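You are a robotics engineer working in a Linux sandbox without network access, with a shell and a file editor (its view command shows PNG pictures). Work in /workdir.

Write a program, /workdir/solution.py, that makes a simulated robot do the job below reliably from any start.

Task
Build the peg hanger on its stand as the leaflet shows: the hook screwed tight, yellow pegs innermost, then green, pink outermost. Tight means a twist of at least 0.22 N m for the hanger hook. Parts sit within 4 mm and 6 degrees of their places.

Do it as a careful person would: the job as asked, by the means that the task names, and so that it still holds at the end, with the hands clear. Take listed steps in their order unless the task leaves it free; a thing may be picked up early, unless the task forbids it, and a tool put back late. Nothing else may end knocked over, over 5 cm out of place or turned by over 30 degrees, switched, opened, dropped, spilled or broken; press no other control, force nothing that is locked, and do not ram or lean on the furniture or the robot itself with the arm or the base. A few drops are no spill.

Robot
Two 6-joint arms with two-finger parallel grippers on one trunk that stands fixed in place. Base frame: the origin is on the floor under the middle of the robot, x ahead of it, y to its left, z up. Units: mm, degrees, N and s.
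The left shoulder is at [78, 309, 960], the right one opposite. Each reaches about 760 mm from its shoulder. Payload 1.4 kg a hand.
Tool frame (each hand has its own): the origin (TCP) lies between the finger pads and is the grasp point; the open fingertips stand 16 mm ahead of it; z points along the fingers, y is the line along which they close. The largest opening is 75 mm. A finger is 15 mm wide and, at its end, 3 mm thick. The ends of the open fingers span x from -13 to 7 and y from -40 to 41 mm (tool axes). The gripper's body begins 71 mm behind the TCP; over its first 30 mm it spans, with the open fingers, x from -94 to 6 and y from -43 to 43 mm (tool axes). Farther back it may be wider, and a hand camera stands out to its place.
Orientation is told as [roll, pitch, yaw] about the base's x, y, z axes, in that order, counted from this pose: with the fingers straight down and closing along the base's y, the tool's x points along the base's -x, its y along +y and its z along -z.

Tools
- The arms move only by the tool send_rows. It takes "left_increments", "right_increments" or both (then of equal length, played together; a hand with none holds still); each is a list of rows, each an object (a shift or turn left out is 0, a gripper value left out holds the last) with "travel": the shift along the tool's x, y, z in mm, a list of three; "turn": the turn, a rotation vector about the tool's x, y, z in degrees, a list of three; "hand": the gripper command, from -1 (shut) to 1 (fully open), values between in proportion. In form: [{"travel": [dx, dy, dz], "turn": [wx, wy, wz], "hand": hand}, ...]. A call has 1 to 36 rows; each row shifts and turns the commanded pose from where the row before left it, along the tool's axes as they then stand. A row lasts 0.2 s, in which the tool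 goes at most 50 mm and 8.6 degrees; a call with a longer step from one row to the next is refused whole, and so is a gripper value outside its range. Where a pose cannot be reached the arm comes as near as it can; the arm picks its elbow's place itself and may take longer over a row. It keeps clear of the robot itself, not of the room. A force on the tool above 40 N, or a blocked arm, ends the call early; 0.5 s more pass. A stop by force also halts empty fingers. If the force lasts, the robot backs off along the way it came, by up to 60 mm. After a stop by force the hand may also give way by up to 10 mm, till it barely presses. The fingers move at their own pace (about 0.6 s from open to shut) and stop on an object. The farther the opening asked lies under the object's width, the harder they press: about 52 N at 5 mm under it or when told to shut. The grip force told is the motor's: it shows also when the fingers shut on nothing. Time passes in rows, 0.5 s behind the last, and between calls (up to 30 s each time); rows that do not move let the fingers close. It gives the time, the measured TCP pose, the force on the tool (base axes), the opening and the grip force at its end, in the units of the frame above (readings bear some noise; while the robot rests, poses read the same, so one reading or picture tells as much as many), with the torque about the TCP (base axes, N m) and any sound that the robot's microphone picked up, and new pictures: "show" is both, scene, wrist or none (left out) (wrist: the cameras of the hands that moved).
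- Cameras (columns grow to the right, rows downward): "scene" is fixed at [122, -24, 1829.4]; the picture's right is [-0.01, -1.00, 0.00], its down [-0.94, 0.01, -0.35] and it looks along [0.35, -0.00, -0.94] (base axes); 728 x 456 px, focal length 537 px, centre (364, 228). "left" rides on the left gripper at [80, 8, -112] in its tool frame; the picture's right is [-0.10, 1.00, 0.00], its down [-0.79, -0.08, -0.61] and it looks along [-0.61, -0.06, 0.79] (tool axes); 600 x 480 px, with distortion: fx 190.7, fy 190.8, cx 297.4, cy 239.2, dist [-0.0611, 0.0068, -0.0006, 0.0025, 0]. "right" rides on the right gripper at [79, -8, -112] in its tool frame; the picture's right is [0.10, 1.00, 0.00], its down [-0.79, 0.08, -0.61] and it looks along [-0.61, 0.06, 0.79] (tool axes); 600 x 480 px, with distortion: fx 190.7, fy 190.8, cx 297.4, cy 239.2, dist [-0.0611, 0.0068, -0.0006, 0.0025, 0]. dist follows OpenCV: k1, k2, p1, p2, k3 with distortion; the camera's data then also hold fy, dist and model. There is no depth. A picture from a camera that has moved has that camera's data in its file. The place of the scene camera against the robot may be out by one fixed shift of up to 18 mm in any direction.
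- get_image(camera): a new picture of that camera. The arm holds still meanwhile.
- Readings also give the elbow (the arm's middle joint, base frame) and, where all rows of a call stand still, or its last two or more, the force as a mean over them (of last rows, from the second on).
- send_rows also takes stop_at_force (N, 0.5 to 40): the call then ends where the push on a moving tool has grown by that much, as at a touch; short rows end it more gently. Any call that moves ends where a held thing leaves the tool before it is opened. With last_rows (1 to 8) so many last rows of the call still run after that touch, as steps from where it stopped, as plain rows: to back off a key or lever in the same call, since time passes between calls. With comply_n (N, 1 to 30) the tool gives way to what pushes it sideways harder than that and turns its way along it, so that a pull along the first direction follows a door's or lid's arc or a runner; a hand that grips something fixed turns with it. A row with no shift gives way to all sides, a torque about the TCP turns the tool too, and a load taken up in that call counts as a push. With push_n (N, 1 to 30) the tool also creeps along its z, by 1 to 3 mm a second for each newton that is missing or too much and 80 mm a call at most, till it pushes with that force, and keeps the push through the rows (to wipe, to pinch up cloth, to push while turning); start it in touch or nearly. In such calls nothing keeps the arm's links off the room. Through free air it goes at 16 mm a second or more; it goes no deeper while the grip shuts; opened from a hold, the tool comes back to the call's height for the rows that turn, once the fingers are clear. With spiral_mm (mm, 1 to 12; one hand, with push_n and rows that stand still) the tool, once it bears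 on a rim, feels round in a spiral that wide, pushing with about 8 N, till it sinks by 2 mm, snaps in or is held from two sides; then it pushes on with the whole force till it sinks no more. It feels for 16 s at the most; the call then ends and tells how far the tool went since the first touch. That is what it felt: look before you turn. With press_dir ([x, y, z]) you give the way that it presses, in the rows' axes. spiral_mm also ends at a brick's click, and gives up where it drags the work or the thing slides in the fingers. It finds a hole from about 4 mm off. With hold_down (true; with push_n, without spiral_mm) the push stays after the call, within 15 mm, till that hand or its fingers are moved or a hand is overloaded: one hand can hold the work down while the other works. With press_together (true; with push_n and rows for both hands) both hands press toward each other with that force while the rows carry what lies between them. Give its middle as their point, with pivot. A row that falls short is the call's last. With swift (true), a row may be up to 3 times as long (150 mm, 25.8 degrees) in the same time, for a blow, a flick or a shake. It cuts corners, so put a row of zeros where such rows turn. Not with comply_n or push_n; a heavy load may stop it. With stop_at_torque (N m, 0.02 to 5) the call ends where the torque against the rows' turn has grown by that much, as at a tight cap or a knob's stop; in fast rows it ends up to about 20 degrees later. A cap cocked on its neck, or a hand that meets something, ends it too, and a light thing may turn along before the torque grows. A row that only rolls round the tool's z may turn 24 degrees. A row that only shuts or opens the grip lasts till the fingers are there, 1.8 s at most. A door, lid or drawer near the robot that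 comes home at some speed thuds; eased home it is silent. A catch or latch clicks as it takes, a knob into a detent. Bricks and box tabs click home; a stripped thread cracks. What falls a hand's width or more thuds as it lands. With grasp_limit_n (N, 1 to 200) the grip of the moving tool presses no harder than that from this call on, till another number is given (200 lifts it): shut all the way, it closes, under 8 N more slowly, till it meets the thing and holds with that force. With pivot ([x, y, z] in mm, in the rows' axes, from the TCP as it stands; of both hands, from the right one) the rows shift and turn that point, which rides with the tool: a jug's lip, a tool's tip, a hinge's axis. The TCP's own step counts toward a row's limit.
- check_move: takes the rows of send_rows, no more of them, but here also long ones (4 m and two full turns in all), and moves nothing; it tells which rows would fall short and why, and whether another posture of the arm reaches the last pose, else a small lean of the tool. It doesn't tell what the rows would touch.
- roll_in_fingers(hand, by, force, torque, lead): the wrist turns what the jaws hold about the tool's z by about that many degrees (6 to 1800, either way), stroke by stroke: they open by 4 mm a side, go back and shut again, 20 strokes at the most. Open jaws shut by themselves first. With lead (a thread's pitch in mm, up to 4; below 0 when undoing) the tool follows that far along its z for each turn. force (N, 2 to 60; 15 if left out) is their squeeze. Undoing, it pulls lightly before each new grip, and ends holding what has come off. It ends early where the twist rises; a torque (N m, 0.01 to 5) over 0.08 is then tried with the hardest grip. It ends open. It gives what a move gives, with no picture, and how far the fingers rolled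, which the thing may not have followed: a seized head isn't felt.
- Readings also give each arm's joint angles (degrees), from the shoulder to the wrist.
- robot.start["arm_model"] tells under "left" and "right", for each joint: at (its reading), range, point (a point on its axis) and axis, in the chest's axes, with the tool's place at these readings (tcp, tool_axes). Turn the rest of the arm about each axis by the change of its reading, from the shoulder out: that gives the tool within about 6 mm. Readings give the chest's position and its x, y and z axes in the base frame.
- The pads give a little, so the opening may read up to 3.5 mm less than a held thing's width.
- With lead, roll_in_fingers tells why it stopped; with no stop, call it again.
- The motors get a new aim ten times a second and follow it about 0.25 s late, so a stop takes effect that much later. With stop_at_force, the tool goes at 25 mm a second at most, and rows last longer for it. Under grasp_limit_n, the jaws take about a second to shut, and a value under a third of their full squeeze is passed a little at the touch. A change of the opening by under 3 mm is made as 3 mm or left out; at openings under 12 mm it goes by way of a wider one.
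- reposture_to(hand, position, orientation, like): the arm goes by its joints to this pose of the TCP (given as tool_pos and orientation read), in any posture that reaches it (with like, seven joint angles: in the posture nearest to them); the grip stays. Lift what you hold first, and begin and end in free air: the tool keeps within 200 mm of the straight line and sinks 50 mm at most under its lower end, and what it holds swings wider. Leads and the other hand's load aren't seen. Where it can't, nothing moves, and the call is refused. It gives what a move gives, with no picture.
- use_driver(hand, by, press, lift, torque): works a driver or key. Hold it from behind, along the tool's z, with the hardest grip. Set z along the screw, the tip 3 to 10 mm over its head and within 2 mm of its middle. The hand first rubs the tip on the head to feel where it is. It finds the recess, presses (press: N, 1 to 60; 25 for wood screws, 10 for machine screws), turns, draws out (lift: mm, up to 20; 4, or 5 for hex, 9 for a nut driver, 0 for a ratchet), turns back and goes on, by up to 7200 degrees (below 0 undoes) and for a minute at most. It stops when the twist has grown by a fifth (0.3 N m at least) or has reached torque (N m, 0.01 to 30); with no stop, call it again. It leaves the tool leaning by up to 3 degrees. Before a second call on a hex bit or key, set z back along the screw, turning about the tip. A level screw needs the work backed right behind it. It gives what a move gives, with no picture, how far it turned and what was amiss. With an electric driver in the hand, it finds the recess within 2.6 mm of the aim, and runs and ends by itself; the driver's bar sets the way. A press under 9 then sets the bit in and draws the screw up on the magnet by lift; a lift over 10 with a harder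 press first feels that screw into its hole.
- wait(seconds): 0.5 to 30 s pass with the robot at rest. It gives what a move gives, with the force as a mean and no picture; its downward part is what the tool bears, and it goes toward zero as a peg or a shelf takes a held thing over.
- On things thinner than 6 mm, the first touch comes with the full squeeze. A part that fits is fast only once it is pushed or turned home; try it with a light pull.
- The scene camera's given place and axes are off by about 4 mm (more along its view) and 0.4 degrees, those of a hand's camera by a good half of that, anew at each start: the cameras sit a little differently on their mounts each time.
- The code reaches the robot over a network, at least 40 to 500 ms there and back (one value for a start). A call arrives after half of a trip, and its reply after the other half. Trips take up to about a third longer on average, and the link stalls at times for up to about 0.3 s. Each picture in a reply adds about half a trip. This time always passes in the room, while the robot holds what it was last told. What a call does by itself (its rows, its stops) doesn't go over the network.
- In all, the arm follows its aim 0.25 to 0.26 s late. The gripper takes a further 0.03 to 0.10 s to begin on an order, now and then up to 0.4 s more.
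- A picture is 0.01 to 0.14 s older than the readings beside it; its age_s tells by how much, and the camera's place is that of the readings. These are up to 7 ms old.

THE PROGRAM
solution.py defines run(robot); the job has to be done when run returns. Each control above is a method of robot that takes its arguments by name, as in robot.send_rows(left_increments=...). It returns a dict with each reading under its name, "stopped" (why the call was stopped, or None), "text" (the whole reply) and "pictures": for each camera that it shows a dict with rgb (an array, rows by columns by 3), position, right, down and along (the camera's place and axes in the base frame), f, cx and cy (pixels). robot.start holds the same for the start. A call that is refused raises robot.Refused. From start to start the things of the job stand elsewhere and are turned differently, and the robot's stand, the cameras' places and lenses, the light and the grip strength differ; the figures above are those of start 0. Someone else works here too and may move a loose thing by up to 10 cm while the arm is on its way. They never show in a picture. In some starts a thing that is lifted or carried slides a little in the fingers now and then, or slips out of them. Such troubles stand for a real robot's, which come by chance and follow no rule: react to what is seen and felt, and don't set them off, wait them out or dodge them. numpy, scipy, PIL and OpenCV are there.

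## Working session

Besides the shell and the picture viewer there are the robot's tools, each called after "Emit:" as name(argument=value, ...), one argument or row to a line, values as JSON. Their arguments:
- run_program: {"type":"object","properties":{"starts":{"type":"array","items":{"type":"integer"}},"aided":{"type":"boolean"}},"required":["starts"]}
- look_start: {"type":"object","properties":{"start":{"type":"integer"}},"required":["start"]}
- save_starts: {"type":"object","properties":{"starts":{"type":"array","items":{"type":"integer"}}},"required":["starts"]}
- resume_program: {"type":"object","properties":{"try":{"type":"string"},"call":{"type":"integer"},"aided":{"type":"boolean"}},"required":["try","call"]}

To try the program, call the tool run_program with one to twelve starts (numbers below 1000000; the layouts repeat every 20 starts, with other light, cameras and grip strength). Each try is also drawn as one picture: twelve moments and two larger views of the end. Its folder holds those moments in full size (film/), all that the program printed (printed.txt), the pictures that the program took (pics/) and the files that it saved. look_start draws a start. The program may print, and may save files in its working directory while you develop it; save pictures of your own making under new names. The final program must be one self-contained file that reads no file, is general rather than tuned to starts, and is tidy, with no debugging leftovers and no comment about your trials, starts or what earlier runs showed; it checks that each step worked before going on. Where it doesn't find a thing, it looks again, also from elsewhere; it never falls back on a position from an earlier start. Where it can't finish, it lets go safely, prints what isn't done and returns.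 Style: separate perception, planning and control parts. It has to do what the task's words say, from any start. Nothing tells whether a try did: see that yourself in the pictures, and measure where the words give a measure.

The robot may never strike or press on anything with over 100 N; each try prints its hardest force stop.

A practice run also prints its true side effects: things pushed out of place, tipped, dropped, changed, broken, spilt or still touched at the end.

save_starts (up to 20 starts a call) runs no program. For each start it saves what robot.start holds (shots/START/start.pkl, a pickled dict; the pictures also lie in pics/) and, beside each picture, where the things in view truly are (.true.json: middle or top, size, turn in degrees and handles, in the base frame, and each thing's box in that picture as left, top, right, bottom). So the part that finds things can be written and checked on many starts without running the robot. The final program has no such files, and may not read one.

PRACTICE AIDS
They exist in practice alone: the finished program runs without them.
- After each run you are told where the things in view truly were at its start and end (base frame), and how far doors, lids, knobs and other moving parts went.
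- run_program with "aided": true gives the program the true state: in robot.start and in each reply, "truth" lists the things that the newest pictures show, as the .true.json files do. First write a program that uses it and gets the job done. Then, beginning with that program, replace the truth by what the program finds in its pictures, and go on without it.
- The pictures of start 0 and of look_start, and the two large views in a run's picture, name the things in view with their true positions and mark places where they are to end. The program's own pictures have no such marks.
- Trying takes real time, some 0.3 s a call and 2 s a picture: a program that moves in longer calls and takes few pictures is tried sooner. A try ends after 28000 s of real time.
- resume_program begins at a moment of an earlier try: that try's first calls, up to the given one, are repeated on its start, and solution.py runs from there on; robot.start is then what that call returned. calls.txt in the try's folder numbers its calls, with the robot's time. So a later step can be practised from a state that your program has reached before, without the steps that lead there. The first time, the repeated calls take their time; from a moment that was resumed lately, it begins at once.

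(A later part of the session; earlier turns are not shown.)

```bash
cd /workdir; cat src/d_world.py
```

```text
# How far a thing may have shifted: by a knock, by a slip in the fingers, or by a turn between the pads.
KNOCK, SLIP, PIVOT = spread(3.5, 4), (3.5, 1, 3.5, 2.5, 9, 2.5), (0.7, 0.3, 0.7, 1, 8, 1)
# A thing that has turned between the pads by more degrees than this is in another grip altogether.
SWING = 20.0
# How far a thing may be from resting flat: where it was set out, or where it fell.
FLAT, PROPPED = spread(0.5, 0.3), np.array([0.5, 0.5, 12, 10, 10, 0.3])


class Belief:
    """A Kalman filter over the robot's calibration and the poses of all things."""

    def __init__(self):
        self.mean, self.covariance, self.used = np.zeros(300), np.zeros((300, 300)), 0

    def add(self, sigma, mean=0.0):
        block = slice(self.used, self.used + len(sigma))
        self.used, self.mean[block] = block.stop, mean
        self.loosen(block, sigma)
        return block

    def rows(self, block, matrix):
        """A Jacobian that is this matrix on the block and zero elsewhere."""
        jacobian = np.zeros((len(matrix), len(self.mean)))
        jacobian[:, block] = matrix
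        return jacobian

    def spread_of(self, jacobian):
        return jacobian @ self.covariance @ jacobian.T

    def loosen(self, block, sigma):
        self.covariance[block, block] += np.diag(np.square(sigma))

    def redefine(self, block, jacobian, sigma):
        """Makes the block's error a function of all errors, plus fresh noise."""
        own, cross = self.spread_of(jacobian), jacobian @ self.covariance
        self.covariance[block], self.covariance[:, block] = cross, cross.T
        self.covariance[block, block] = own
        self.loosen(block, sigma)

    def update(self, jacobian, surprise, noise):
        cross = self.covariance @ jacobian.T
        gain = cross @ np.linalg.inv(jacobian @ cross + noise)
        self.mean += gain @ surprise
        self.covariance -= gain @ cross.T
        self.covariance = (self.covariance + self.covariance.T) / 2


def told_pose(readings, side):
    rotation = Rotation.from_euler("xyz", readings[side + "_orientation"], degrees=True).as_matrix()
    return pose(rotation @ np.diag([-1.0, 1, -1]), readings[side + "_tool_pos"])


class Limb:
    """Where one arm truly is, given what its motors read.

    The joints' zero errors mainly turn the tool: for a hand that reaches down, a shift makes up for the rest.
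    """
    REACHING_DOWN = np.array([0.0, 45, 85, 50, 90, 0])
    PLAY = np.array([0.14, 0.09, 0.06, 0.12, 0.16, 0.12])
    MASSES = np.array([1.2, 1.0, 0.5, 0.8])
    CARRIED_BY = np.triu(np.ones((4, 4)))[[0, 0, 1, 2, 3, 3]]

    def __init__(self, side, start, belief):
        self.side, self.belief = side, belief
        self.linkage = Linkage(start["arm_model"][side], np.array(start["chest position"]))
        self.mount = inverse(told_pose(start, side)) @ camera_pose(start["pictures"][side])
        self.offsets, self.shift = belief.add([1.5, 1.2, 1.2, 4, 2, 4]), belief.add(np.zeros(3))
        belief.redefine(self.shift, belief.rows(self.offsets, -self.linkage.jacobian(self.REACHING_DOWN)[:3]), [4] * 3)
        self.sag = belief.add([0, 0.05, 0.08, 0.25, 0.5, 0.8], [0, 0.02, 0.06, 0.28, 0.68, 1.5])
        self.footing = belief.add([1.5, 1.5, 1.5, 0.6, 0.8, 0])
        self.mount_error = belief.add(MOUNT_DOUBT)
        self.play = belief.add(self.PLAY)
        self.joints, self.opening = self.linkage.backward(told_pose(start, side)), 75.0
        self.snags = collections.deque(maxlen=8)

    def note(self, joints):
        """Takes new motor angles; the play in the joints is then another."""
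        travel = np.abs(joints - self.joints).max()
        if travel > 0.12:
            self.belief.mean[self.play] *= 0.4
            self.belief.redefine(self.play, self.belief.rows(self.play, 0.4 * np.eye(6)), 0.92 * self.PLAY)
            self.belief.loosen(self.offsets, [0.004 * np.sqrt(travel)] * 6)
        self.joints = joints

    def gravity(self, joints):
        """The torque of the arm's own weight about each joint, N m."""
        tool, points, axes = self.linkage.chain(joints)
        centres = np.array([points[1:3].mean(0), points[2:4].mean(0), points[4], apply(tool, np.array([-35, 0, -90]))])
        moments = np.cross(centres[None] - points[:, None], -0.0098 * Z) @ axes[..., None]
        return (moments[..., 0] * self.MASSES * self.CARRIED_BY).sum(1)

    def shifting(self, joints):
        """The changes of the angles that shift the tool by a millimetre along each axis."""
        return np.linalg.solve(self.linkage.jacobian(self.linkage.within(joints, 2)), np.eye(6, 3))

    def bend(self, joints):
        """By how much the links stand off the motors' angles."""
        mean = self.belief.mean
        return mean[self.offsets] + mean[self.sag] * self.gravity(joints) + self.shifting(joints) @ mean[self.shift]

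    def base(self):
        foot = pose(position=self.linkage.base)
        return nudge(foot, self.belief.mean[self.footing]) @ inverse(foot)

    def chain(self, joints):
        tool, points, _ = self.linkage.chain(joints + self.bend(joints))
        base = self.base()
        return base @ tool, apply(base, points)

    def tool(self):
        """The tool's pose now and its Jacobian on the belief."""
        angles = self.joints + self.bend(self.joints) + self.belief.mean[self.play]
        tool, slopes, rows = self.base() @ self.linkage.forward(angles), self.linkage.jacobian(angles), self.belief.rows
        return tool, (rows(self.offsets, slopes) + rows(self.play, slopes)
                      + rows(self.sag, slopes * self.gravity(self.joints))
                      + rows(self.shift, slopes @ self.shifting(self.joints))
                      + rows(self.footing, carried(tool[:3, 3] - self.linkage.base)))

    def attached(self, place, block):
        """Pose and Jacobian of something fixed to the tool, whose own error is in this block."""
        tool, jacobian = self.tool()
        place = tool @ nudge(place, self.belief.mean[block])
        return place, carried(place[:3, 3] - tool[:3, 3]) @ jacobian + self.belief.rows(block, turned(tool))

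    def rough_joints(self, tools):
        """About the motor angles for many tool poses; the elbow is told as straight as it may have to be."""
        tools = inverse(self.base()) @ tools
        elbow = self.linkage.backward(tools)[..., 2]
        tools[..., :3, 3] -= self.belief.mean[self.shift]
        joints = self.linkage.backward(tools) - self.belief.mean[self.offsets]
        joints[..., 2] = np.minimum(elbow, joints[..., 2] - 0.7 * (elbow - joints[..., 2]))
        return joints

    def joints_for(self, tool):
        """The motor angles that truly put the tool there."""
        angles = joints = self.linkage.backward(inverse(self.base()) @ tool)
        for share in (0.7, 0.8, 1, 1, 1):
            joints = joints + share * (angles - self.bend(joints) - joints)
        return joints

    def bodies(self, joints=None, opening=None):
        tool, points = self.chain(self.joints if joints is None else joints)
        hand = gripper(self.opening if opening is None else opening)
        return [(body, tool @ place) for body, place in hand] + links(points)


@dataclass(eq=False)
class Thing:
    """One real thing; its place is in its holder's tool frame while it is held.  Home: seen to be right in its seat."""
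    part: Part
    colour: str
    block: slice
    place: np.ndarray = None
    holder: Limb = None
    seat: "Seat" = None
    home: bool = False
    loose: bool = True

    def __str__(self):
        return f"{self.colour} {self.part.name}"


@dataclass(eq=False)
class Seat:
    """A place for a part on another thing: its poses there, how deep it goes in, its leading point,
    how far aside it may seem when it is in, and how far it has to be screwed on before it stays."""
    base: Thing
    poses: list
    depth: float
    tip: np.ndarray
    doubt: float = 4.0
    screw: float = 0.0


class World:
    """What is known of the robot and the things on the table."""

    def __init__(self, start):
        self.belief = Belief()
        self.limbs = {side: Limb(side, start, self.belief) for side in ("left", "right")}
        self.scene_error = self.belief.add(spread(11, 0.4))
        self.things, self.table_colours = [], {}

    def new(self, part, colour, loose=True):
        self.things.append(Thing(part, colour, self.belief.add(np.zeros(6)), loose=loose))
        return self.things[-1]

    def known(self, *left_out):
        return [thing for thing in self.things if thing.place is not None and thing not in left_out]

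    def locate(self, thing):
        if thing.holder:
            return thing.holder.attached(thing.place, thing.block)
        return nudge(thing.place, self.belief.mean[thing.block]), self.belief.rows(thing.block, np.eye(6))

    def pose(self, thing):
        return self.locate(thing)[0] if thing.holder else nudge(thing.place, self.belief.mean[thing.block])

    def pinched(self, thing):
        """A thing's pose once the fingers shut on it from above: they set a leaning arm up on its edge."""
        place = self.pose(thing)
        if thing.part is not ARM or thing.holder or abs(place[2, 1]) < 0.75:
            return place
        x, y, middle = unit(place[:3, 0] * (1, 1, 0)), np.sign(place[2, 1]) * Z, -ARM_THICK / 2 * Z
        return pose(np.c_[x, y, np.cross(x, y)], apply(place, middle)) @ at(*-middle)

    def grip(self, thing):
        """A held thing's pose in the tool frame."""
        return nudge(thing.place, self.belief.mean[thing.block])

    def put(self, thing, place, sigma, like=None, holder=None):
        """Sets a thing's pose, as uncertain as the given (pose, Jacobian) that it hangs on, and sigma more."""
        jacobian = np.zeros((6, len(self.belief.mean)))
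        if like:
            jacobian = carried(place[:3, 3] - like[0][:3, 3]) @ like[1]
        if holder:
            tool, of_tool = holder.tool()
            jacobian = turned(tool).T @ (jacobian - carried(place[:3, 3] - tool[:3, 3]) @ of_tool)
            place = inverse(tool) @ place
        thing.place, thing.holder, thing.seat, thing.home, self.belief.mean[thing.block] = place, holder, None, False, 0
        self.belief.redefine(thing.block, jacobian, sigma)

    def held_by(self, limb):
        return next((thing for thing in self.things if thing.holder is limb), None)

    def view(self, camera, picture):
        view = View(camera, picture, self.table_colours.get(camera))
        self.table_colours.setdefault(camera, view.table)
        if camera in self.limbs:
            limb = self.limbs[camera]
            limb.note(limb.linkage.backward(view.told @ inverse(limb.mount)))
        return view

    def camera(self, view):
        if view.camera in self.limbs:
            limb = self.limbs[view.camera]
            return limb.attached(limb.mount, limb.mount_error)
        return nudge(view.told, self.belief.mean[self.scene_error]), self.belief.rows(self.scene_error, np.eye(6))

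    def calibrate(self, view):
        """Takes in where a hand's camera sees its own fingertips."""
        limb = self.limbs[view.camera]
        twist, slopes = sight_fingers(view, limb.mount, limb.opening), carried(-limb.mount[:3, 3])[:3]
        if twist is not None:
            surprise = slopes @ (twist - self.belief.mean[limb.mount_error])
            self.belief.update(self.belief.rows(limb.mount_error, slopes), surprise, 0.7 ** 2 * np.eye(3))

    def matcher(self, view, thing):
        view.pose = self.camera(view)[0]
        screens = [(other.part.body, self.pose(other), -0.15) for other in self.known(thing)]
        for side, limb in self.limbs.items():
            bodies = limb.bodies()
            screens += [(*body, 1.5) for body in bodies[:3]] if side == view.camera else [(*body, 6) for body in bodies]
        alike = [(other.part.body, self.pose(other), 2) for other in self.known(thing) if other.colour == thing.colour]
        return Matcher(view, thing.part, thing.colour, screens, alike)

    def relation(self, view, thing):
        """A thing's pose, and the Jacobian of its twist as the camera would see it."""
        (place, of_thing), (camera, of_camera) = self.locate(thing), self.camera(view)
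        return place, of_thing - carried(place[:3, 3] - camera[:3, 3]) @ of_camera

    @staticmethod
    def mishap(thing, place, sigma):
        """The covariance of a shift of a thing at rest or, along the tool's axes, of a held one between the pads."""
        if not thing.holder:
            return np.diag(np.square(sigma))
        pads = thing.holder.tool()[0] @ PADS
        root = carried(place[:3, 3] - pads[:3, 3]) @ turned(pads) * sigma
        return root @ root.T

    def dangling(self, matcher, thing, fit):
        """The fit of a held thing, or a better one in which its weight has swung it far round between the pads."""
        pads, before = thing.holder.tool()[0] @ PADS, self.pose(thing)
        for angle in (-30, 30, -48, 48, -66, 66):
            place = pads @ pose(rot(angle * Y)) @ inverse(pads) @ before
            rival = matcher.fit(place, self.mishap(thing, place, SLIP) + np.diag(spread(0.7, 0.7) ** 2))
            if rival and norm(between(before, rival.pose)[3:]) > SWING:
                fit = matcher.fuller(fit, rival, 15)
        return fit

    def measure(self, view, thing, shift=None):
        """Updates the belief by the thing's look in a picture.  True: seen; False: not there; None: no telling.

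        With a shift that it may have had, the thing is sought that far; else it counts only where it was expected.
        """
        place, jacobian = self.relation(view, thing)
        expected, matcher = self.belief.spread_of(jacobian), self.matcher(view, thing)
        if not view.shows(apply(place, thing.part.body.core)).any():
            return None
        fit = first = matcher.fit(place, 2 * expected + np.diag(spread(0.5, 0.5) ** 2))
        for reach, doubtful in ((0.3, 0.75), (1, 0.68), (1, 0.6), (4, GOOD_FIT)) if shift is not None else ():
            if fit and fit.quality < doubtful:
                rival = matcher.fit(place, 2 * expected + reach * self.mishap(thing, place, shift))
                fit = matcher.better(fit, rival, 0.02 + 0.03 * reach)
        if shift is SLIP and thing.part is ARM and first and first.quality < 0.68:
            fit = self.dangling(matcher, thing, fit)
        if shift is not None and fit and not (thing.holder or thing.seat):
            fit = matcher.unmistaken(fit)
        TRACE(view, thing, fit, place, expected)
        if fit is None or fit.quality < (0.8 if thing.holder else 0.9 if matcher.pale and fit.evidence > 150 else 1) * GOOD_FIT:
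            missing = fit and fit.seen > 0.45 and (fit.quality < 0.35 or not thing.seat)
            return False if missing and shift is not None else None
        return self.absorb(view, thing, fit, shift)

    def absorb(self, view, thing, fit, shift=KNOCK):
        """Takes in a fit; one far off what was expected means that the thing, or else the hand, has shifted."""
        place, jacobian = self.relation(view, thing)
        moved = between(place, fit.pose)
        surprise = moved + fit.pull
        if surprise @ np.linalg.solve(self.belief.spread_of(jacobian) + fit.covariance, surprise) > (18 if shift is None else 25):
            if shift is None or thing.home and fit.evidence < 60:
                return None
            if norm(moved[3:]) > (SWING if thing.holder else 90):
                self.put(thing, fit.pose, spread(3, 5), self.locate(thing), thing.holder)
                return self.absorb(view, thing, fit)
            if thing.holder:
                axes = turned(thing.holder.tool()[0])
                self.belief.covariance[thing.block, thing.block] += axes.T @ self.mishap(thing, place, shift) @ axes
            elif thing.loose:
                self.jostle(thing, spread(norm(moved[:3]) + 0.5, norm(moved[3:]) + 0.5))
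                if thing.seat and thing.seat.base.seat:
                    self.jostle(thing.seat.base, spread(0.3, 2))
            if view.camera in self.limbs and not (thing.holder or view.placed):
                self.belief.loosen(self.limbs[view.camera].play, 3 * Limb.PLAY)
        self.belief.update(jacobian, surprise, fit.covariance)
        view.placed |= not thing.holder
        return True

    def discover(self, view, things, rests, slack=FLAT, support=None):
        """Hunts a picture for things of one kind that have no known place, on the table or on top of another thing."""
        missing, area = [thing for thing in things if thing.place is None], TABLE_AREA
        if not missing:
            return
        if support:
            corners = apply(self.pose(support), support.part.body.corners)
            area = np.array([corners.min(0), corners.max(0)])[:, :2]
            rests = [shifted(rest, (corners[:, 2].max() - TABLE) * Z) for rest in rests]
        part, colour = missing[0].part, missing[0].colour
        claimed = [(other.part.body, self.pose(other), 8 if other.part is LEAFLET else 4) for other in self.known()
                   if other.colour == colour or other.part is LEAFLET]
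        for fit in self.matcher(view, missing[0]).hunt(rests, 0.7 * slack, claimed, area, 6 + 3 * len(missing)):
            place = laid(rests, fit.pose, view.pose[:3, 3])
            shown = fit.quality > GOOD_FIT + 0.05 and fit.seen > (0.25 if part is LEAFLET else 0.5)
            if missing and shown and self.vacant(part, place):
                thing = missing.pop(0)
                self.put(thing, place, RESTING * spread(30, 30) + slack)
                self.absorb(view, thing, fit)

    def square_up(self, view, stand):
        """Finds how the stand's tenon is turned, which only a close picture tells."""
        (place, jacobian), matcher = self.locate(stand), Matcher(view, TENON, stand.colour, [])
        view.pose, jacobian[5] = self.camera(view)[0], 0
        place = max((place @ at(yaw=yaw) for yaw in range(-45, 45, 2)), key=matcher.contrast)
        self.put(stand, place, (0, 0, 0, 0, 0, 4), (place, jacobian))

    def misfit(self, thing, seat):
        """How far the thing is from its place at the seat's mouth, and the Jacobian of that."""
        (place, of_thing), (base, of_base) = self.locate(thing), self.locate(seat.base)
        point, home = (apply(frame, seat.tip + seat.depth * Z) for frame in (place, base @ seat.poses[0]))
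        return point - home, (carried(point - place[:3, 3]) @ of_thing - carried(home - base[:3, 3]) @ of_base)[:3]

    def judge(self, thing):
        """Notes whether a thing sits in its seat, straight and all the way down."""
        miss = self.misfit(thing, thing.seat)[0]
        tilt = lean(inverse(self.pose(thing.seat.base)) @ self.pose(thing))
        thing.home = norm(miss[:2]) < thing.seat.doubt and miss[2] < 4.5 and tilt < 8
        LOG("JUDGE", thing, miss, tilt, thing.home)
        if thing.home:
            self.tie(thing, thing.seat, 1.2)

    def tie(self, thing, seat, lift):
        """Takes in that a thing is in this seat, if perhaps so far up in it: each of the two then tells of the other."""
        miss, jacobian = self.misfit(thing, seat)
        self.belief.update(jacobian, -miss, np.diag([0.6, 0.6, lift]) ** 2)

    def align(self, thing, place, sigma):
        """Takes in that a thing is turned about as in this pose."""
        now, jacobian = self.locate(thing)
        self.belief.update(jacobian[5:], [yaw_of(place @ inverse(now))], sigma ** 2)

    def occupant(self, seat):
        return next((thing for thing in self.things if thing.seat is seat), None)

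    def filled(self, seat):
        return any(thing.seat is seat and thing.home for thing in self.things)

    def stack(self, thing):
        """A thing and all that sits on it."""
        return [thing] + [rider for other in self.things if other.seat and other.seat.base is thing for rider in self.stack(other)]

    def forget(self, thing):
        for rider in self.stack(thing):
            rider.place = rider.seat = rider.holder = None

    def expect(self, view, things, seat, in_sight=0.4):
        """Looks whether one of these things whose place is unknown is in this seat, if so much of it would show."""
        thing = next((thing for thing in things if thing.place is None), None)
        if thing is None or seat.base.place is None or self.occupant(seat):
            return
        for local in seat.poses[::3]:
            self.put(thing, self.pose(seat.base) @ local, (1.2, 1.2, 0.6, 1.5, 1.5, 3), self.locate(seat.base))
            if self.matcher(view, thing).features(self.pose(thing)).seen > in_sight and self.measure(view, thing):
                thing.seat = seat
                return self.judge(thing)
            self.forget(thing)

    def read_holes(self, view, seats, pegs):
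        """Looks which of the pegs, listed by colour, is in each of these seats."""
        for seat in (seat for seat in seats if seat.base.place is not None):
            view.pose = self.camera(view)[0]
            head = view.cells(apply(self.pose(seat.base) @ seat.poses[0], PEG.body.core * (1, 1, 0)))
            colour = max(PEG_COLOURS, key=lambda name: view.colours[name][head].mean())
            if view.colours[colour][head].mean() > 0.4:
                self.expect(view, pegs[colour], seat, 0)

    def jostle(self, thing, sigma, pivot=np.zeros(3)):
        """Notes that a thing may have shifted, with all that sits on it, about this point of it."""
        pivot = apply(self.pose(thing), pivot)
        slopes = sum(self.belief.rows(rider.block, carried(self.pose(rider)[:3, 3] - pivot).T) for rider in self.stack(thing))
        self.belief.covariance += slopes.T @ np.diag(np.square(sigma)) @ slopes

    def swing(self, thing, angle):
        """Notes that a thing was turned about its upright axis, with all that sits on it."""
        centre = self.pose(thing)[:3, 3]
        for rider in self.stack(thing):
            self.belief.mean[rider.block] += between(self.pose(rider), swung(self.pose(rider), centre, angle))
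        self.jostle(thing, (0, 0, 0, 0, 0, 0.4 * angle))

    def vacant(self, part, place):
        core = apply(place, part.body.core)
        return all((other.part.body.distance(apply(inverse(self.pose(other)), core)) < 0).mean() < 0.2
                   for other in self.known())


def nearest_rest(rests, place):
    return max(rests, key=lambda rest: rest[2, :3] @ place[2, :3])


def laid(rests, place, eye):
    """The nearest way of resting on the table, slid along the line of sight."""
    rest, ray = nearest_rest(rests, place), place[:3, 3] - eye
    spot = place[:3, 3] + ray * (TABLE + rest[2, 3] - place[2, 3]) / ray[2]
    return pose(rot(yaw_of(place @ inverse(rest)) * Z) @ rest[:3, :3], spot)


def TRACE(*arguments):
    pass
```

```bash
cd /workdir; sed -n 1,370p src/g_job.py
```

```text
# ======================================================================================
# The job
# ======================================================================================

PARKED = np.array([-55.0, 5, 95, 80, 90, 0])
QUARTERS, ALL_ROUND = range(0, 360, 90), range(0, 360, 15)
# Where a hand goes to look, told for the left one: x, y, z, heading and tilt.
FIRST_LOOKOUTS = ((370, 250, 960, 0, 35), (450, 330, 930, -50, 30), (400, 110, 910, -15, 40))
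MORE_LOOKOUTS = ((560, 300, 930, -10, 40), (520, 170, 1000, -20, 15), (430, 30, 1000, -45, 10), (430, 420, 930, 25, 30))
# The same, from the foot of the stand.
HANGER_LOOKOUTS = ((-110, 40, 200, -10, 35), (-10, 130, 200, -65, 35))
# The torque read includes the joints' friction, so the hook is pulled well past the 0.22 N m that make it tight.
SNUG, TIGHT, AMPLY_TIGHT = 0.2, 0.35, 0.48
# How far the hub can turn either way on its tenon, how far an outer peg may lie round from its place (a degree is 2.6 mm),
# and by how much the arms may differ in that.
HUB_PLAY, ASKEW, OUT_OF_LINE = 1.9, 0.9, 1.4
# A peg so far from the middle of a ring cannot be in it.
BESIDE_RING = 13.0


def peg_seat(base, x, y, z):
    return Seat(base, [at(x, y, z + PEG_HEAD, yaw) for yaw in ALL_ROUND], PEG_LENGTH - PEG_HEAD, -PEG_LENGTH * Z, doubt=8)


@contextlib.contextmanager
def noting_snags(carry, place):
    """Notes the arm's posture with the thing at this place, and drops the note if the work there goes well."""
    carry.limb.snags.append(carry.limb.rough_joints(place @ carry.grasp.tool))
    yield
    carry.limb.snags.pop()


@dataclass
class Step:
    """One step of the job: how to tell that it is done, how to work on it, and how many goes it may take."""
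    name: str
    done: callable
    work: callable
    goes: int


class Job:
    def __init__(self, robot):
        self.robot, self.world = robot, World(robot.start)
        self.planner = Planner(self.world)
        self.hands = {side: Hand(robot, self.world, side) for side in self.world.limbs}
        new = self.world.new
        self.leaflet, self.rack, self.stand = new(LEAFLET, "white"), new(RACK, "wood"), new(STAND, "wood", loose=False)
        self.hub, self.hook, self.rails = new(HUB, "white"), new(HOOK, "white"), new(RAILS, "wood")
        self.arms = [new(ARM, "blue") for _ in range(4)]
        self.pegs = {colour: [new(PEG, colour) for _ in range(4)] for colour in PEG_COLOURS}
        self.holes = [peg_seat(self.rack, x, y, RACK_TOP) for x, y in RACK_HOLES]
        self.tenon = Seat(self.stand, [at(z=POST_TOP, yaw=yaw) for yaw in QUARTERS], TENON_TOP - POST_TOP, np.zeros(3))
        self.sockets = [Seat(self.hub, [at(yaw=yaw) @ at(SOCKET - TONGUE, 0, HUB_TOP + ARM_THICK)],
                             -TONGUE_END - ARM_THICK, np.array([TONGUE, 0, TONGUE_END])) for yaw in QUARTERS]
        self.stud = Seat(self.hub, [at(z=STUD_TOP - 1.5, yaw=yaw) for yaw in ALL_ROUND], 1.5, np.zeros(3), screw=70)
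        self.rings = {colour: [peg_seat(arm, x, 0, 0) for arm in self.arms] for colour, x in zip(PEG_COLOURS, RINGS)}
        self.outer_rings = self.rings[PEG_COLOURS[-1]]
        self.surveyed = self.inspected = self.tight = False
        self.screwed, self.dragged, self.square, self.truings = 0.0, [], None, 0
        self.latest, self.fumbles, self.absences = None, 0, 0

    # ---- The leaflet's steps

    def steps(self):
        def mounting(name, things, seats, spare=()):
            locked = not spare and self.screwed > 150
            return Step(name, lambda: locked or all(map(self.world.filled, seats)), lambda: self.mount(things, seats, spare),
                        10 + 5 * len(seats))

        yield Step("find the parts", lambda: self.surveyed, self.survey, 4)
        yield mounting("put the hub on the stand", [self.hub], [self.tenon])
        yield mounting("put the arms into the hub", self.arms, self.sockets)
        yield Step("check the arms", lambda: self.inspected or self.hook.holder or self.screwed, self.inspect, 8)
        yield mounting("put the hook on the hub", [self.hook], [self.stud])
        yield Step("screw the hook tight", lambda: self.tight, self.tighten, 10)
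        for colour, pegs in self.pegs.items():
            yield mounting(f"hang the {colour} pegs", pegs, self.rings[colour], self.holes)
        yield Step("check the hanger", lambda: self.inspected, self.inspect, 14)
        yield Step("set the hanger square", lambda: self.tight and not self.crooked(), self.true_up, 6)

    def open_steps(self):
        return [step for step in self.steps() if not step.done()]

    def build(self):
        """Works on the first open step, and after a setback gets clear and goes on, until all is done or one will not go."""
        goes, trouble = collections.Counter(), None
        for step in iter(lambda: next(iter(self.open_steps()), None), None):
            goes[step.name] += 1
            if goes[step.name] > step.goes or isinstance(trouble, Ruin):
                print(f"Cannot {step.name}: {trouble or 'it does not come right'}.")
                break
            DUMP(f"{step.name.replace(' ', '_')}_{goes[step.name]}")
            trouble = self.attempt(step.work)
        for _ in range(4):
            if not self.attempt(self.finish):
                break
        for step in self.open_steps():
            print("Not done:", step.name)

    def attempt(self, work):
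        """Does some work and gives the setback that it met, if any; a refused call or a failed sum counts as one."""
        try:
            self.recover()
            work()
        except Exception as setback:
            LOG("SETBACK", setback)
            return setback

    def finish(self):
        for thing in self.things_held():
            self.lay_aside(self.hands[thing.holder.side], thing)
        for hand in self.hands.values():
            self.park(hand)

    def next_seat(self, seats, things):
        """The seat to fill next: opposite a filled one, to keep the hanger level, or else the farthest."""
        world = self.world
        supply = np.mean([world.pose(thing)[:3, 3] for thing in things if thing.place is not None], axis=0)

        def urgency(seat):
            spot = apply(world.pose(seat.base), seat.poses[0][:3, 3])
            opposite = seats[(seats.index(seat) + 2) % len(seats)]
            return world.occupant(seat) is not None, world.filled(opposite), spot[0] + 0.3 * norm(spot - supply)

        return max((seat for seat in seats if not world.filled(seat)), key=urgency)

    def mount(self, things, seats, spare):
        """Carries one of the things to the next seat or, where no single grasp will do, a stage nearer to it."""
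        world = self.world
        carry, held = None, next((thing for thing in self.things_held()), None)
        if not held:
            self.find(things)
            if all(map(world.filled, seats)):
                return
        seat = self.next_seat(seats, things)
        if not held and world.occupant(seat) and not self.inspected:
            return self.inspect()
        if not held:
            free = [world.occupant(seat)] if world.occupant(seat) else [thing for thing in things if thing.seat not in seats]
            carry = self.plan(free, seat, spare)
            with noting_snags(carry, world.pinched(carry.thing)):
                self.pick(carry)
            held = carry.thing
        if not carry or not self.still_possible(carry):
            carry = self.plan([held], seat, spare, Grasp(inverse(world.grip(held)), held.holder.opening + 1, 1.3))
        with noting_snags(carry, carry.goal.pose):
            self.place(carry)

    def things_held(self):
        return [thing for thing in self.world.things if thing.holder]

    def plan(self, things, seat, stopovers, grip=None):
        carry = self.planner.plan(things, seat, [other for other in stopovers if not self.world.occupant(other)], grip)
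        if carry is None:
            if not grip:
                self.seek_anew(things)
            raise Setback(f"no way to bring the {things[0]} to its place")
        LOG("PLAN", carry.thing, carry.limb.side, carry.score, carry.grasp.width, self.world.pose(carry.thing)[:3, 3], carry.goal.pose[:3, 3], carry.goal.seat is seat, (carry.goal.pose @ carry.grasp.tool)[:3, 2])
        return carry

    def still_possible(self, carry):
        """Whether the thing sits in the fingers about as planned."""
        grip = self.world.grip(carry.thing)
        slip = between(carry.grasp.tool, inverse(grip))
        LOG("grip", slip)
        return norm(slip[:3]) < 4 and norm(slip[3:]) < 5 and np.isfinite(
            ease(carry.limb, (carry.goal.pose @ inverse(grip))[None], carry.goal.depth)[0])

    def recover(self):
        """Gets both hands into free air; a thing that has given trouble time and again is laid aside."""
        for hand in self.hands.values():
            held = self.world.held_by(hand.limb)
            if held and hand.limb.opening < 3:
                self.world.forget(held)
            elif held and held.part is PEG and hand.refuge is not None:
                self.leave_threaded(held)
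            held = self.world.held_by(hand.limb)
            if hand.refuge is not None:
                if not held:
                    hand.fingers(min(FULL_OPENING, max(hand.limb.opening + 10, 30)))
                hand.withdraw()
            self.fumbles += bool(held)
            if held and self.fumbles > 2:
                self.lay_aside(hand, held)

    def leave_threaded(self, peg):
        """Gives a held peg up to a ring or hole that it is deep in: drawn back, its handles would catch under the rim."""
        world = self.world
        for seat in self.holes + sum(self.rings.values(), []):
            if seat.base.place is not None and not world.occupant(seat):
                miss, place = world.misfit(peg, seat)[0], world.pose(peg)
                if norm(miss[:2]) < BESIDE_RING and -10 < miss[2] < 22:
                    world.put(peg, at(*place[:3, 3] - miss, yaw_of(place)), spread(1.5, 3), world.locate(seat.base))
                    peg.seat, self.inspected = seat, False
                    return

    # ---- The hook

    def tighten(self):
        """Screws the hook down by quarter turns, with a new grip for each."""
        world, hand = self.world, self.hands["left"]
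        for stroke in range(32):
            hook = world.pose(self.hook)
            upright = at(*hook[:3, 3], yaw_of(hook))
            grasp = max(TURNING_GRASPS, key=lambda grasp: free_turn(hand.limb, upright @ grasp.tool, hook[:3, 3]))
            tool = upright @ grasp.tool
            refuge = shifted(tool, 1.4 * way_in(tool))
            if not stroke:
                self.go(hand, refuge, FULL_OPENING)
                self.look_at_hanger(hand, self.hook)
            hand.refuge = hand.limb.joints_for(refuge)
            hand.glide(tool, 12 if stroke else 8, calming=7)
            hand.correct()
            for attempt in range(3):
                seen = self.look_at_hanger(hand, self.hook)[self.hook]
                tool = pose(upright[:3, :3], world.pose(self.hook)[:3, 3]) @ grasp.tool
                LOG("hook", self.screwed, (inverse(world.pose(self.hub)) @ world.pose(self.hook))[:3, 3], between(hand.tool(), tool), yaw_of(world.pose(self.hub)))
                if norm(between(hand.tool(), tool)[:3]) < 2.2 + 0.5 * attempt:
                    break
                hand.settle(tool, 1.5, 2, tries=2)
            if not hand.grasp(grasp.width):
                if seen is False and self.screwed < 360:
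                    self.screwed = 0.0
                    self.lose(self.hook, "has come off the hub")
                raise Setback("the hook was missed by the fingers")
            self.stroke(hand, grasp)
            hand.relax()
            hand.fingers(FULL_OPENING)
            if self.tight:
                return self.retire(hand, self.hook)
        raise Setback("the hook does not come tight")

    def stroke(self, hand, grasp):
        """Turns the hook as far as the arm can swing, or until it is tight; it drags the hub to the end of its play."""
        world, before = self.world, hand.tool()
        self.dragged.append(world.pose(self.hub))
        centre = world.pose(self.hook)[:3, 3]
        height = apply(inverse(world.pose(self.hub)), centre)[2]
        try:
            hand.turn(centre, -np.clip(free_turn(hand.limb, before, centre) - 12, 2, 95), 2.5, SNUG)
        except Resistance:
            hub = world.pose(self.hub)
            self.square = hub @ at(yaw=HUB_PLAY + np.median([yaw_of(inverse(hub) @ other) for other in self.dragged]))
            self.tight = self.pull_tight(hand, centre)
        finally:
            angle = -between(before, hand.tool())[5]
            self.screwed += angle
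            hub = world.locate(self.hub)
            local = at(z=max(HOOK_HOME, height - THREAD_PITCH * angle / 360),
                       yaw=yaw_of(inverse(hub[0]) @ hand.tool() @ inverse(grasp.tool)))
            world.put(self.hook, hub[0] @ local, (0.5, 0.5, 0.7, 0.7, 0.7, 3), hub)
            self.hook.seat = self.stud
            LOG("stroke", angle, hand.reply[hand.side + "_torque"], hand.reply[hand.side + "_ft_force"])

    def pull_tight(self, hand, centre):
        """Turns on by small steps while the torque rises; False if it does not, or the arm can go no farther."""
        torques = []
        while len(torques) < 14 and free_turn(hand.limb, hand.tool(), centre) > 3:
            hand.turn(centre, -2, 0)
            torques.append(hand.reply[hand.side + "_torque"][2])
            LOG("pull", torques[-1], hand.limb.opening)
            if min(torques[-2:]) > TIGHT and (torques[-1] > AMPLY_TIGHT or sum(np.greater(torques, TIGHT)) > 4):
                return True
        return False

    # ---- Squaring up

    def askew(self):
        """For each arm, by how many degrees its outer ring lies round from its place."""
        back = inverse(pose(self.square[:3, :3], self.world.pose(self.hub)[:3, 3]))
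        rings = {arm: apply(back @ self.world.pose(arm), RINGS[-1] * X) @ arm.seat.poses[0][:3, :3] for arm in self.arms if arm.seat}
        return {arm: np.arctan2(y, x) / RAD for arm, (x, y, _) in rings.items()}

    def centring(self):
        """The turn that brings the hanger as a whole closest to square."""
        angles = self.askew().values()
        return -(max(angles) + min(angles)) / 2

    def crooked(self):
        """Whether an outer peg is off its place; with each go at it, a little more of the 4 mm allowed is let pass."""
        return any(abs(angle) > ASKEW + 0.1 * self.truings for angle in self.askew().values())

    def true_up(self):
        """Takes hold of an outer peg where it hangs, to straighten the hanger; if an arm is out of line, of its peg."""
        askew = self.askew()
        angles = list(askew.values())
        odd = max(askew, key=lambda arm: abs(askew[arm] - np.median(angles))) if np.ptp(angles) > OUT_OF_LINE else None
        LOG("TRUE UP", np.array(angles), odd and self.arms.index(odd))
        carry = self.planner.handle([self.world.occupant(ring) for ring in self.outer_rings if odd in (None, ring.base)])
        if carry is None:
            raise Setback("no way to take hold of the hanger")
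        hand, peg, ring = self.hands[carry.limb.side], carry.thing, carry.thing.seat
        with noting_snags(carry, self.world.pose(peg)):
            self.take_hold(carry)
            if odd:
                self.steer(hand, peg, ring, lambda: self.pulling(odd))
                hand.relax()
            self.steer(hand, peg, ring, self.centring)
            self.let_go(carry, ring)
        self.truings += 1

    def pulling(self, arm):
        """The turn that takes the hanger to the end of its play, and this arm a little farther, into line with the rest."""
        askew = self.askew()
        own, rest = askew.pop(arm), np.median(list(askew.values()))
        side, lacking = np.sign(rest - own), abs(rest - own)
        return side * (max(HUB_PLAY - side * rest, 0) + min(lacking, 1)) if lacking > OUT_OF_LINE / 3 else 0

    def steer(self, hand, peg, ring, wanted):
        """Looks and swings the hanger by the turn that is then wanted, until hardly any is or the hand is held back."""
        for _ in range(6):
            self.check_grip(hand, peg, ring, PIVOT)
            self.look_down(self.scene())
            LOG("tie", self.world.misfit(peg, ring)[0], np.array(list(self.askew().values())))
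            self.world.tie(peg, ring, 3)
            LOG("askew", self.arms.index(ring.base), np.array(list(self.askew().values())), wanted(), hand.lag())
            if abs(wanted()) < ASKEW / 4 or norm(hand.lag()) > 4:
                return
            self.swing(hand, peg, wanted())

    def centre(self, hand, peg, ring):
        """Leaves the hanger in the middle of its play, where the next touch turns it rather than twists an arm."""
        self.world.jostle(self.hub, (0, 0, 0, 0, 0, 2))
        self.world.tie(peg, ring, 3)
        if abs(self.centring()) > ASKEW / 2:
            self.swing(hand, peg, np.clip(self.centring(), *both(HUB_PLAY)))

    def swing(self, hand, peg, angle):
        """Turns the hanger on its stand, with a peg in its ring for a handle."""
        spot, centre = self.world.pose(peg), self.world.pose(self.hub)[:3, 3]
        before, shift = hand.tool(), between(spot, swung(spot, centre, angle))[:3]
        hand.glide(shifted(hand.limb.chain(hand.target)[0], shift), 2, calming=6)
        self.world.swing(self.hub, angle * np.clip(between(before, hand.tool())[:3] @ shift / (shift @ shift), 0, 1))

    # ---- Looking

    def search(self, view, fallen=False):
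        """Hunts a picture for all things whose place is unknown: where they belong or, if asked, lying anyhow."""
        world = self.world
        for thing in (self.leaflet, self.rack, self.stand):
            world.discover(view, [thing], thing.part.rests)
        for thing in (self.hub, self.hook):
            world.discover(view, [thing], [at()])
        if self.surveyed:
            world.discover(view, self.arms, [at(z=ARM_THICK)], support=self.rails)
            for things, seat in [([self.hub], self.tenon), *((self.arms, socket) for socket in self.sockets), ([self.hook], self.stud)]:
                world.expect(view, things, seat)
        else:
            world.discover(view, self.arms, [at(z=RAIL_TOP + ARM_THICK)])
        world.read_holes(view, self.holes + (sum(self.rings.values(), []) if self.tight else []), self.pegs)
        for things in ([self.hub], self.arms, [self.hook], *self.pegs.values()) if fallen else ():
            for support in [None] + [self.rack] * (self.rack.place is not None):
                world.discover(view, things, things[0].part.rests, PROPPED, support)

    def scene(self):
        return self.world.view("scene", self.robot.get_image(camera="scene")["pictures"]["scene"])

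    def overview(self):
        for hand in self.hands.values():
            self.park(hand)
        return self.scene()

    def visits(self, lookouts, origin=(0, 0, 0)):
        """Brings each hand in turn to each of these places."""
        for side, sign in (("right", -1), ("left", 1)):
            hand = self.hands[side]
            for x, y, z, heading, tilt in lookouts:
```

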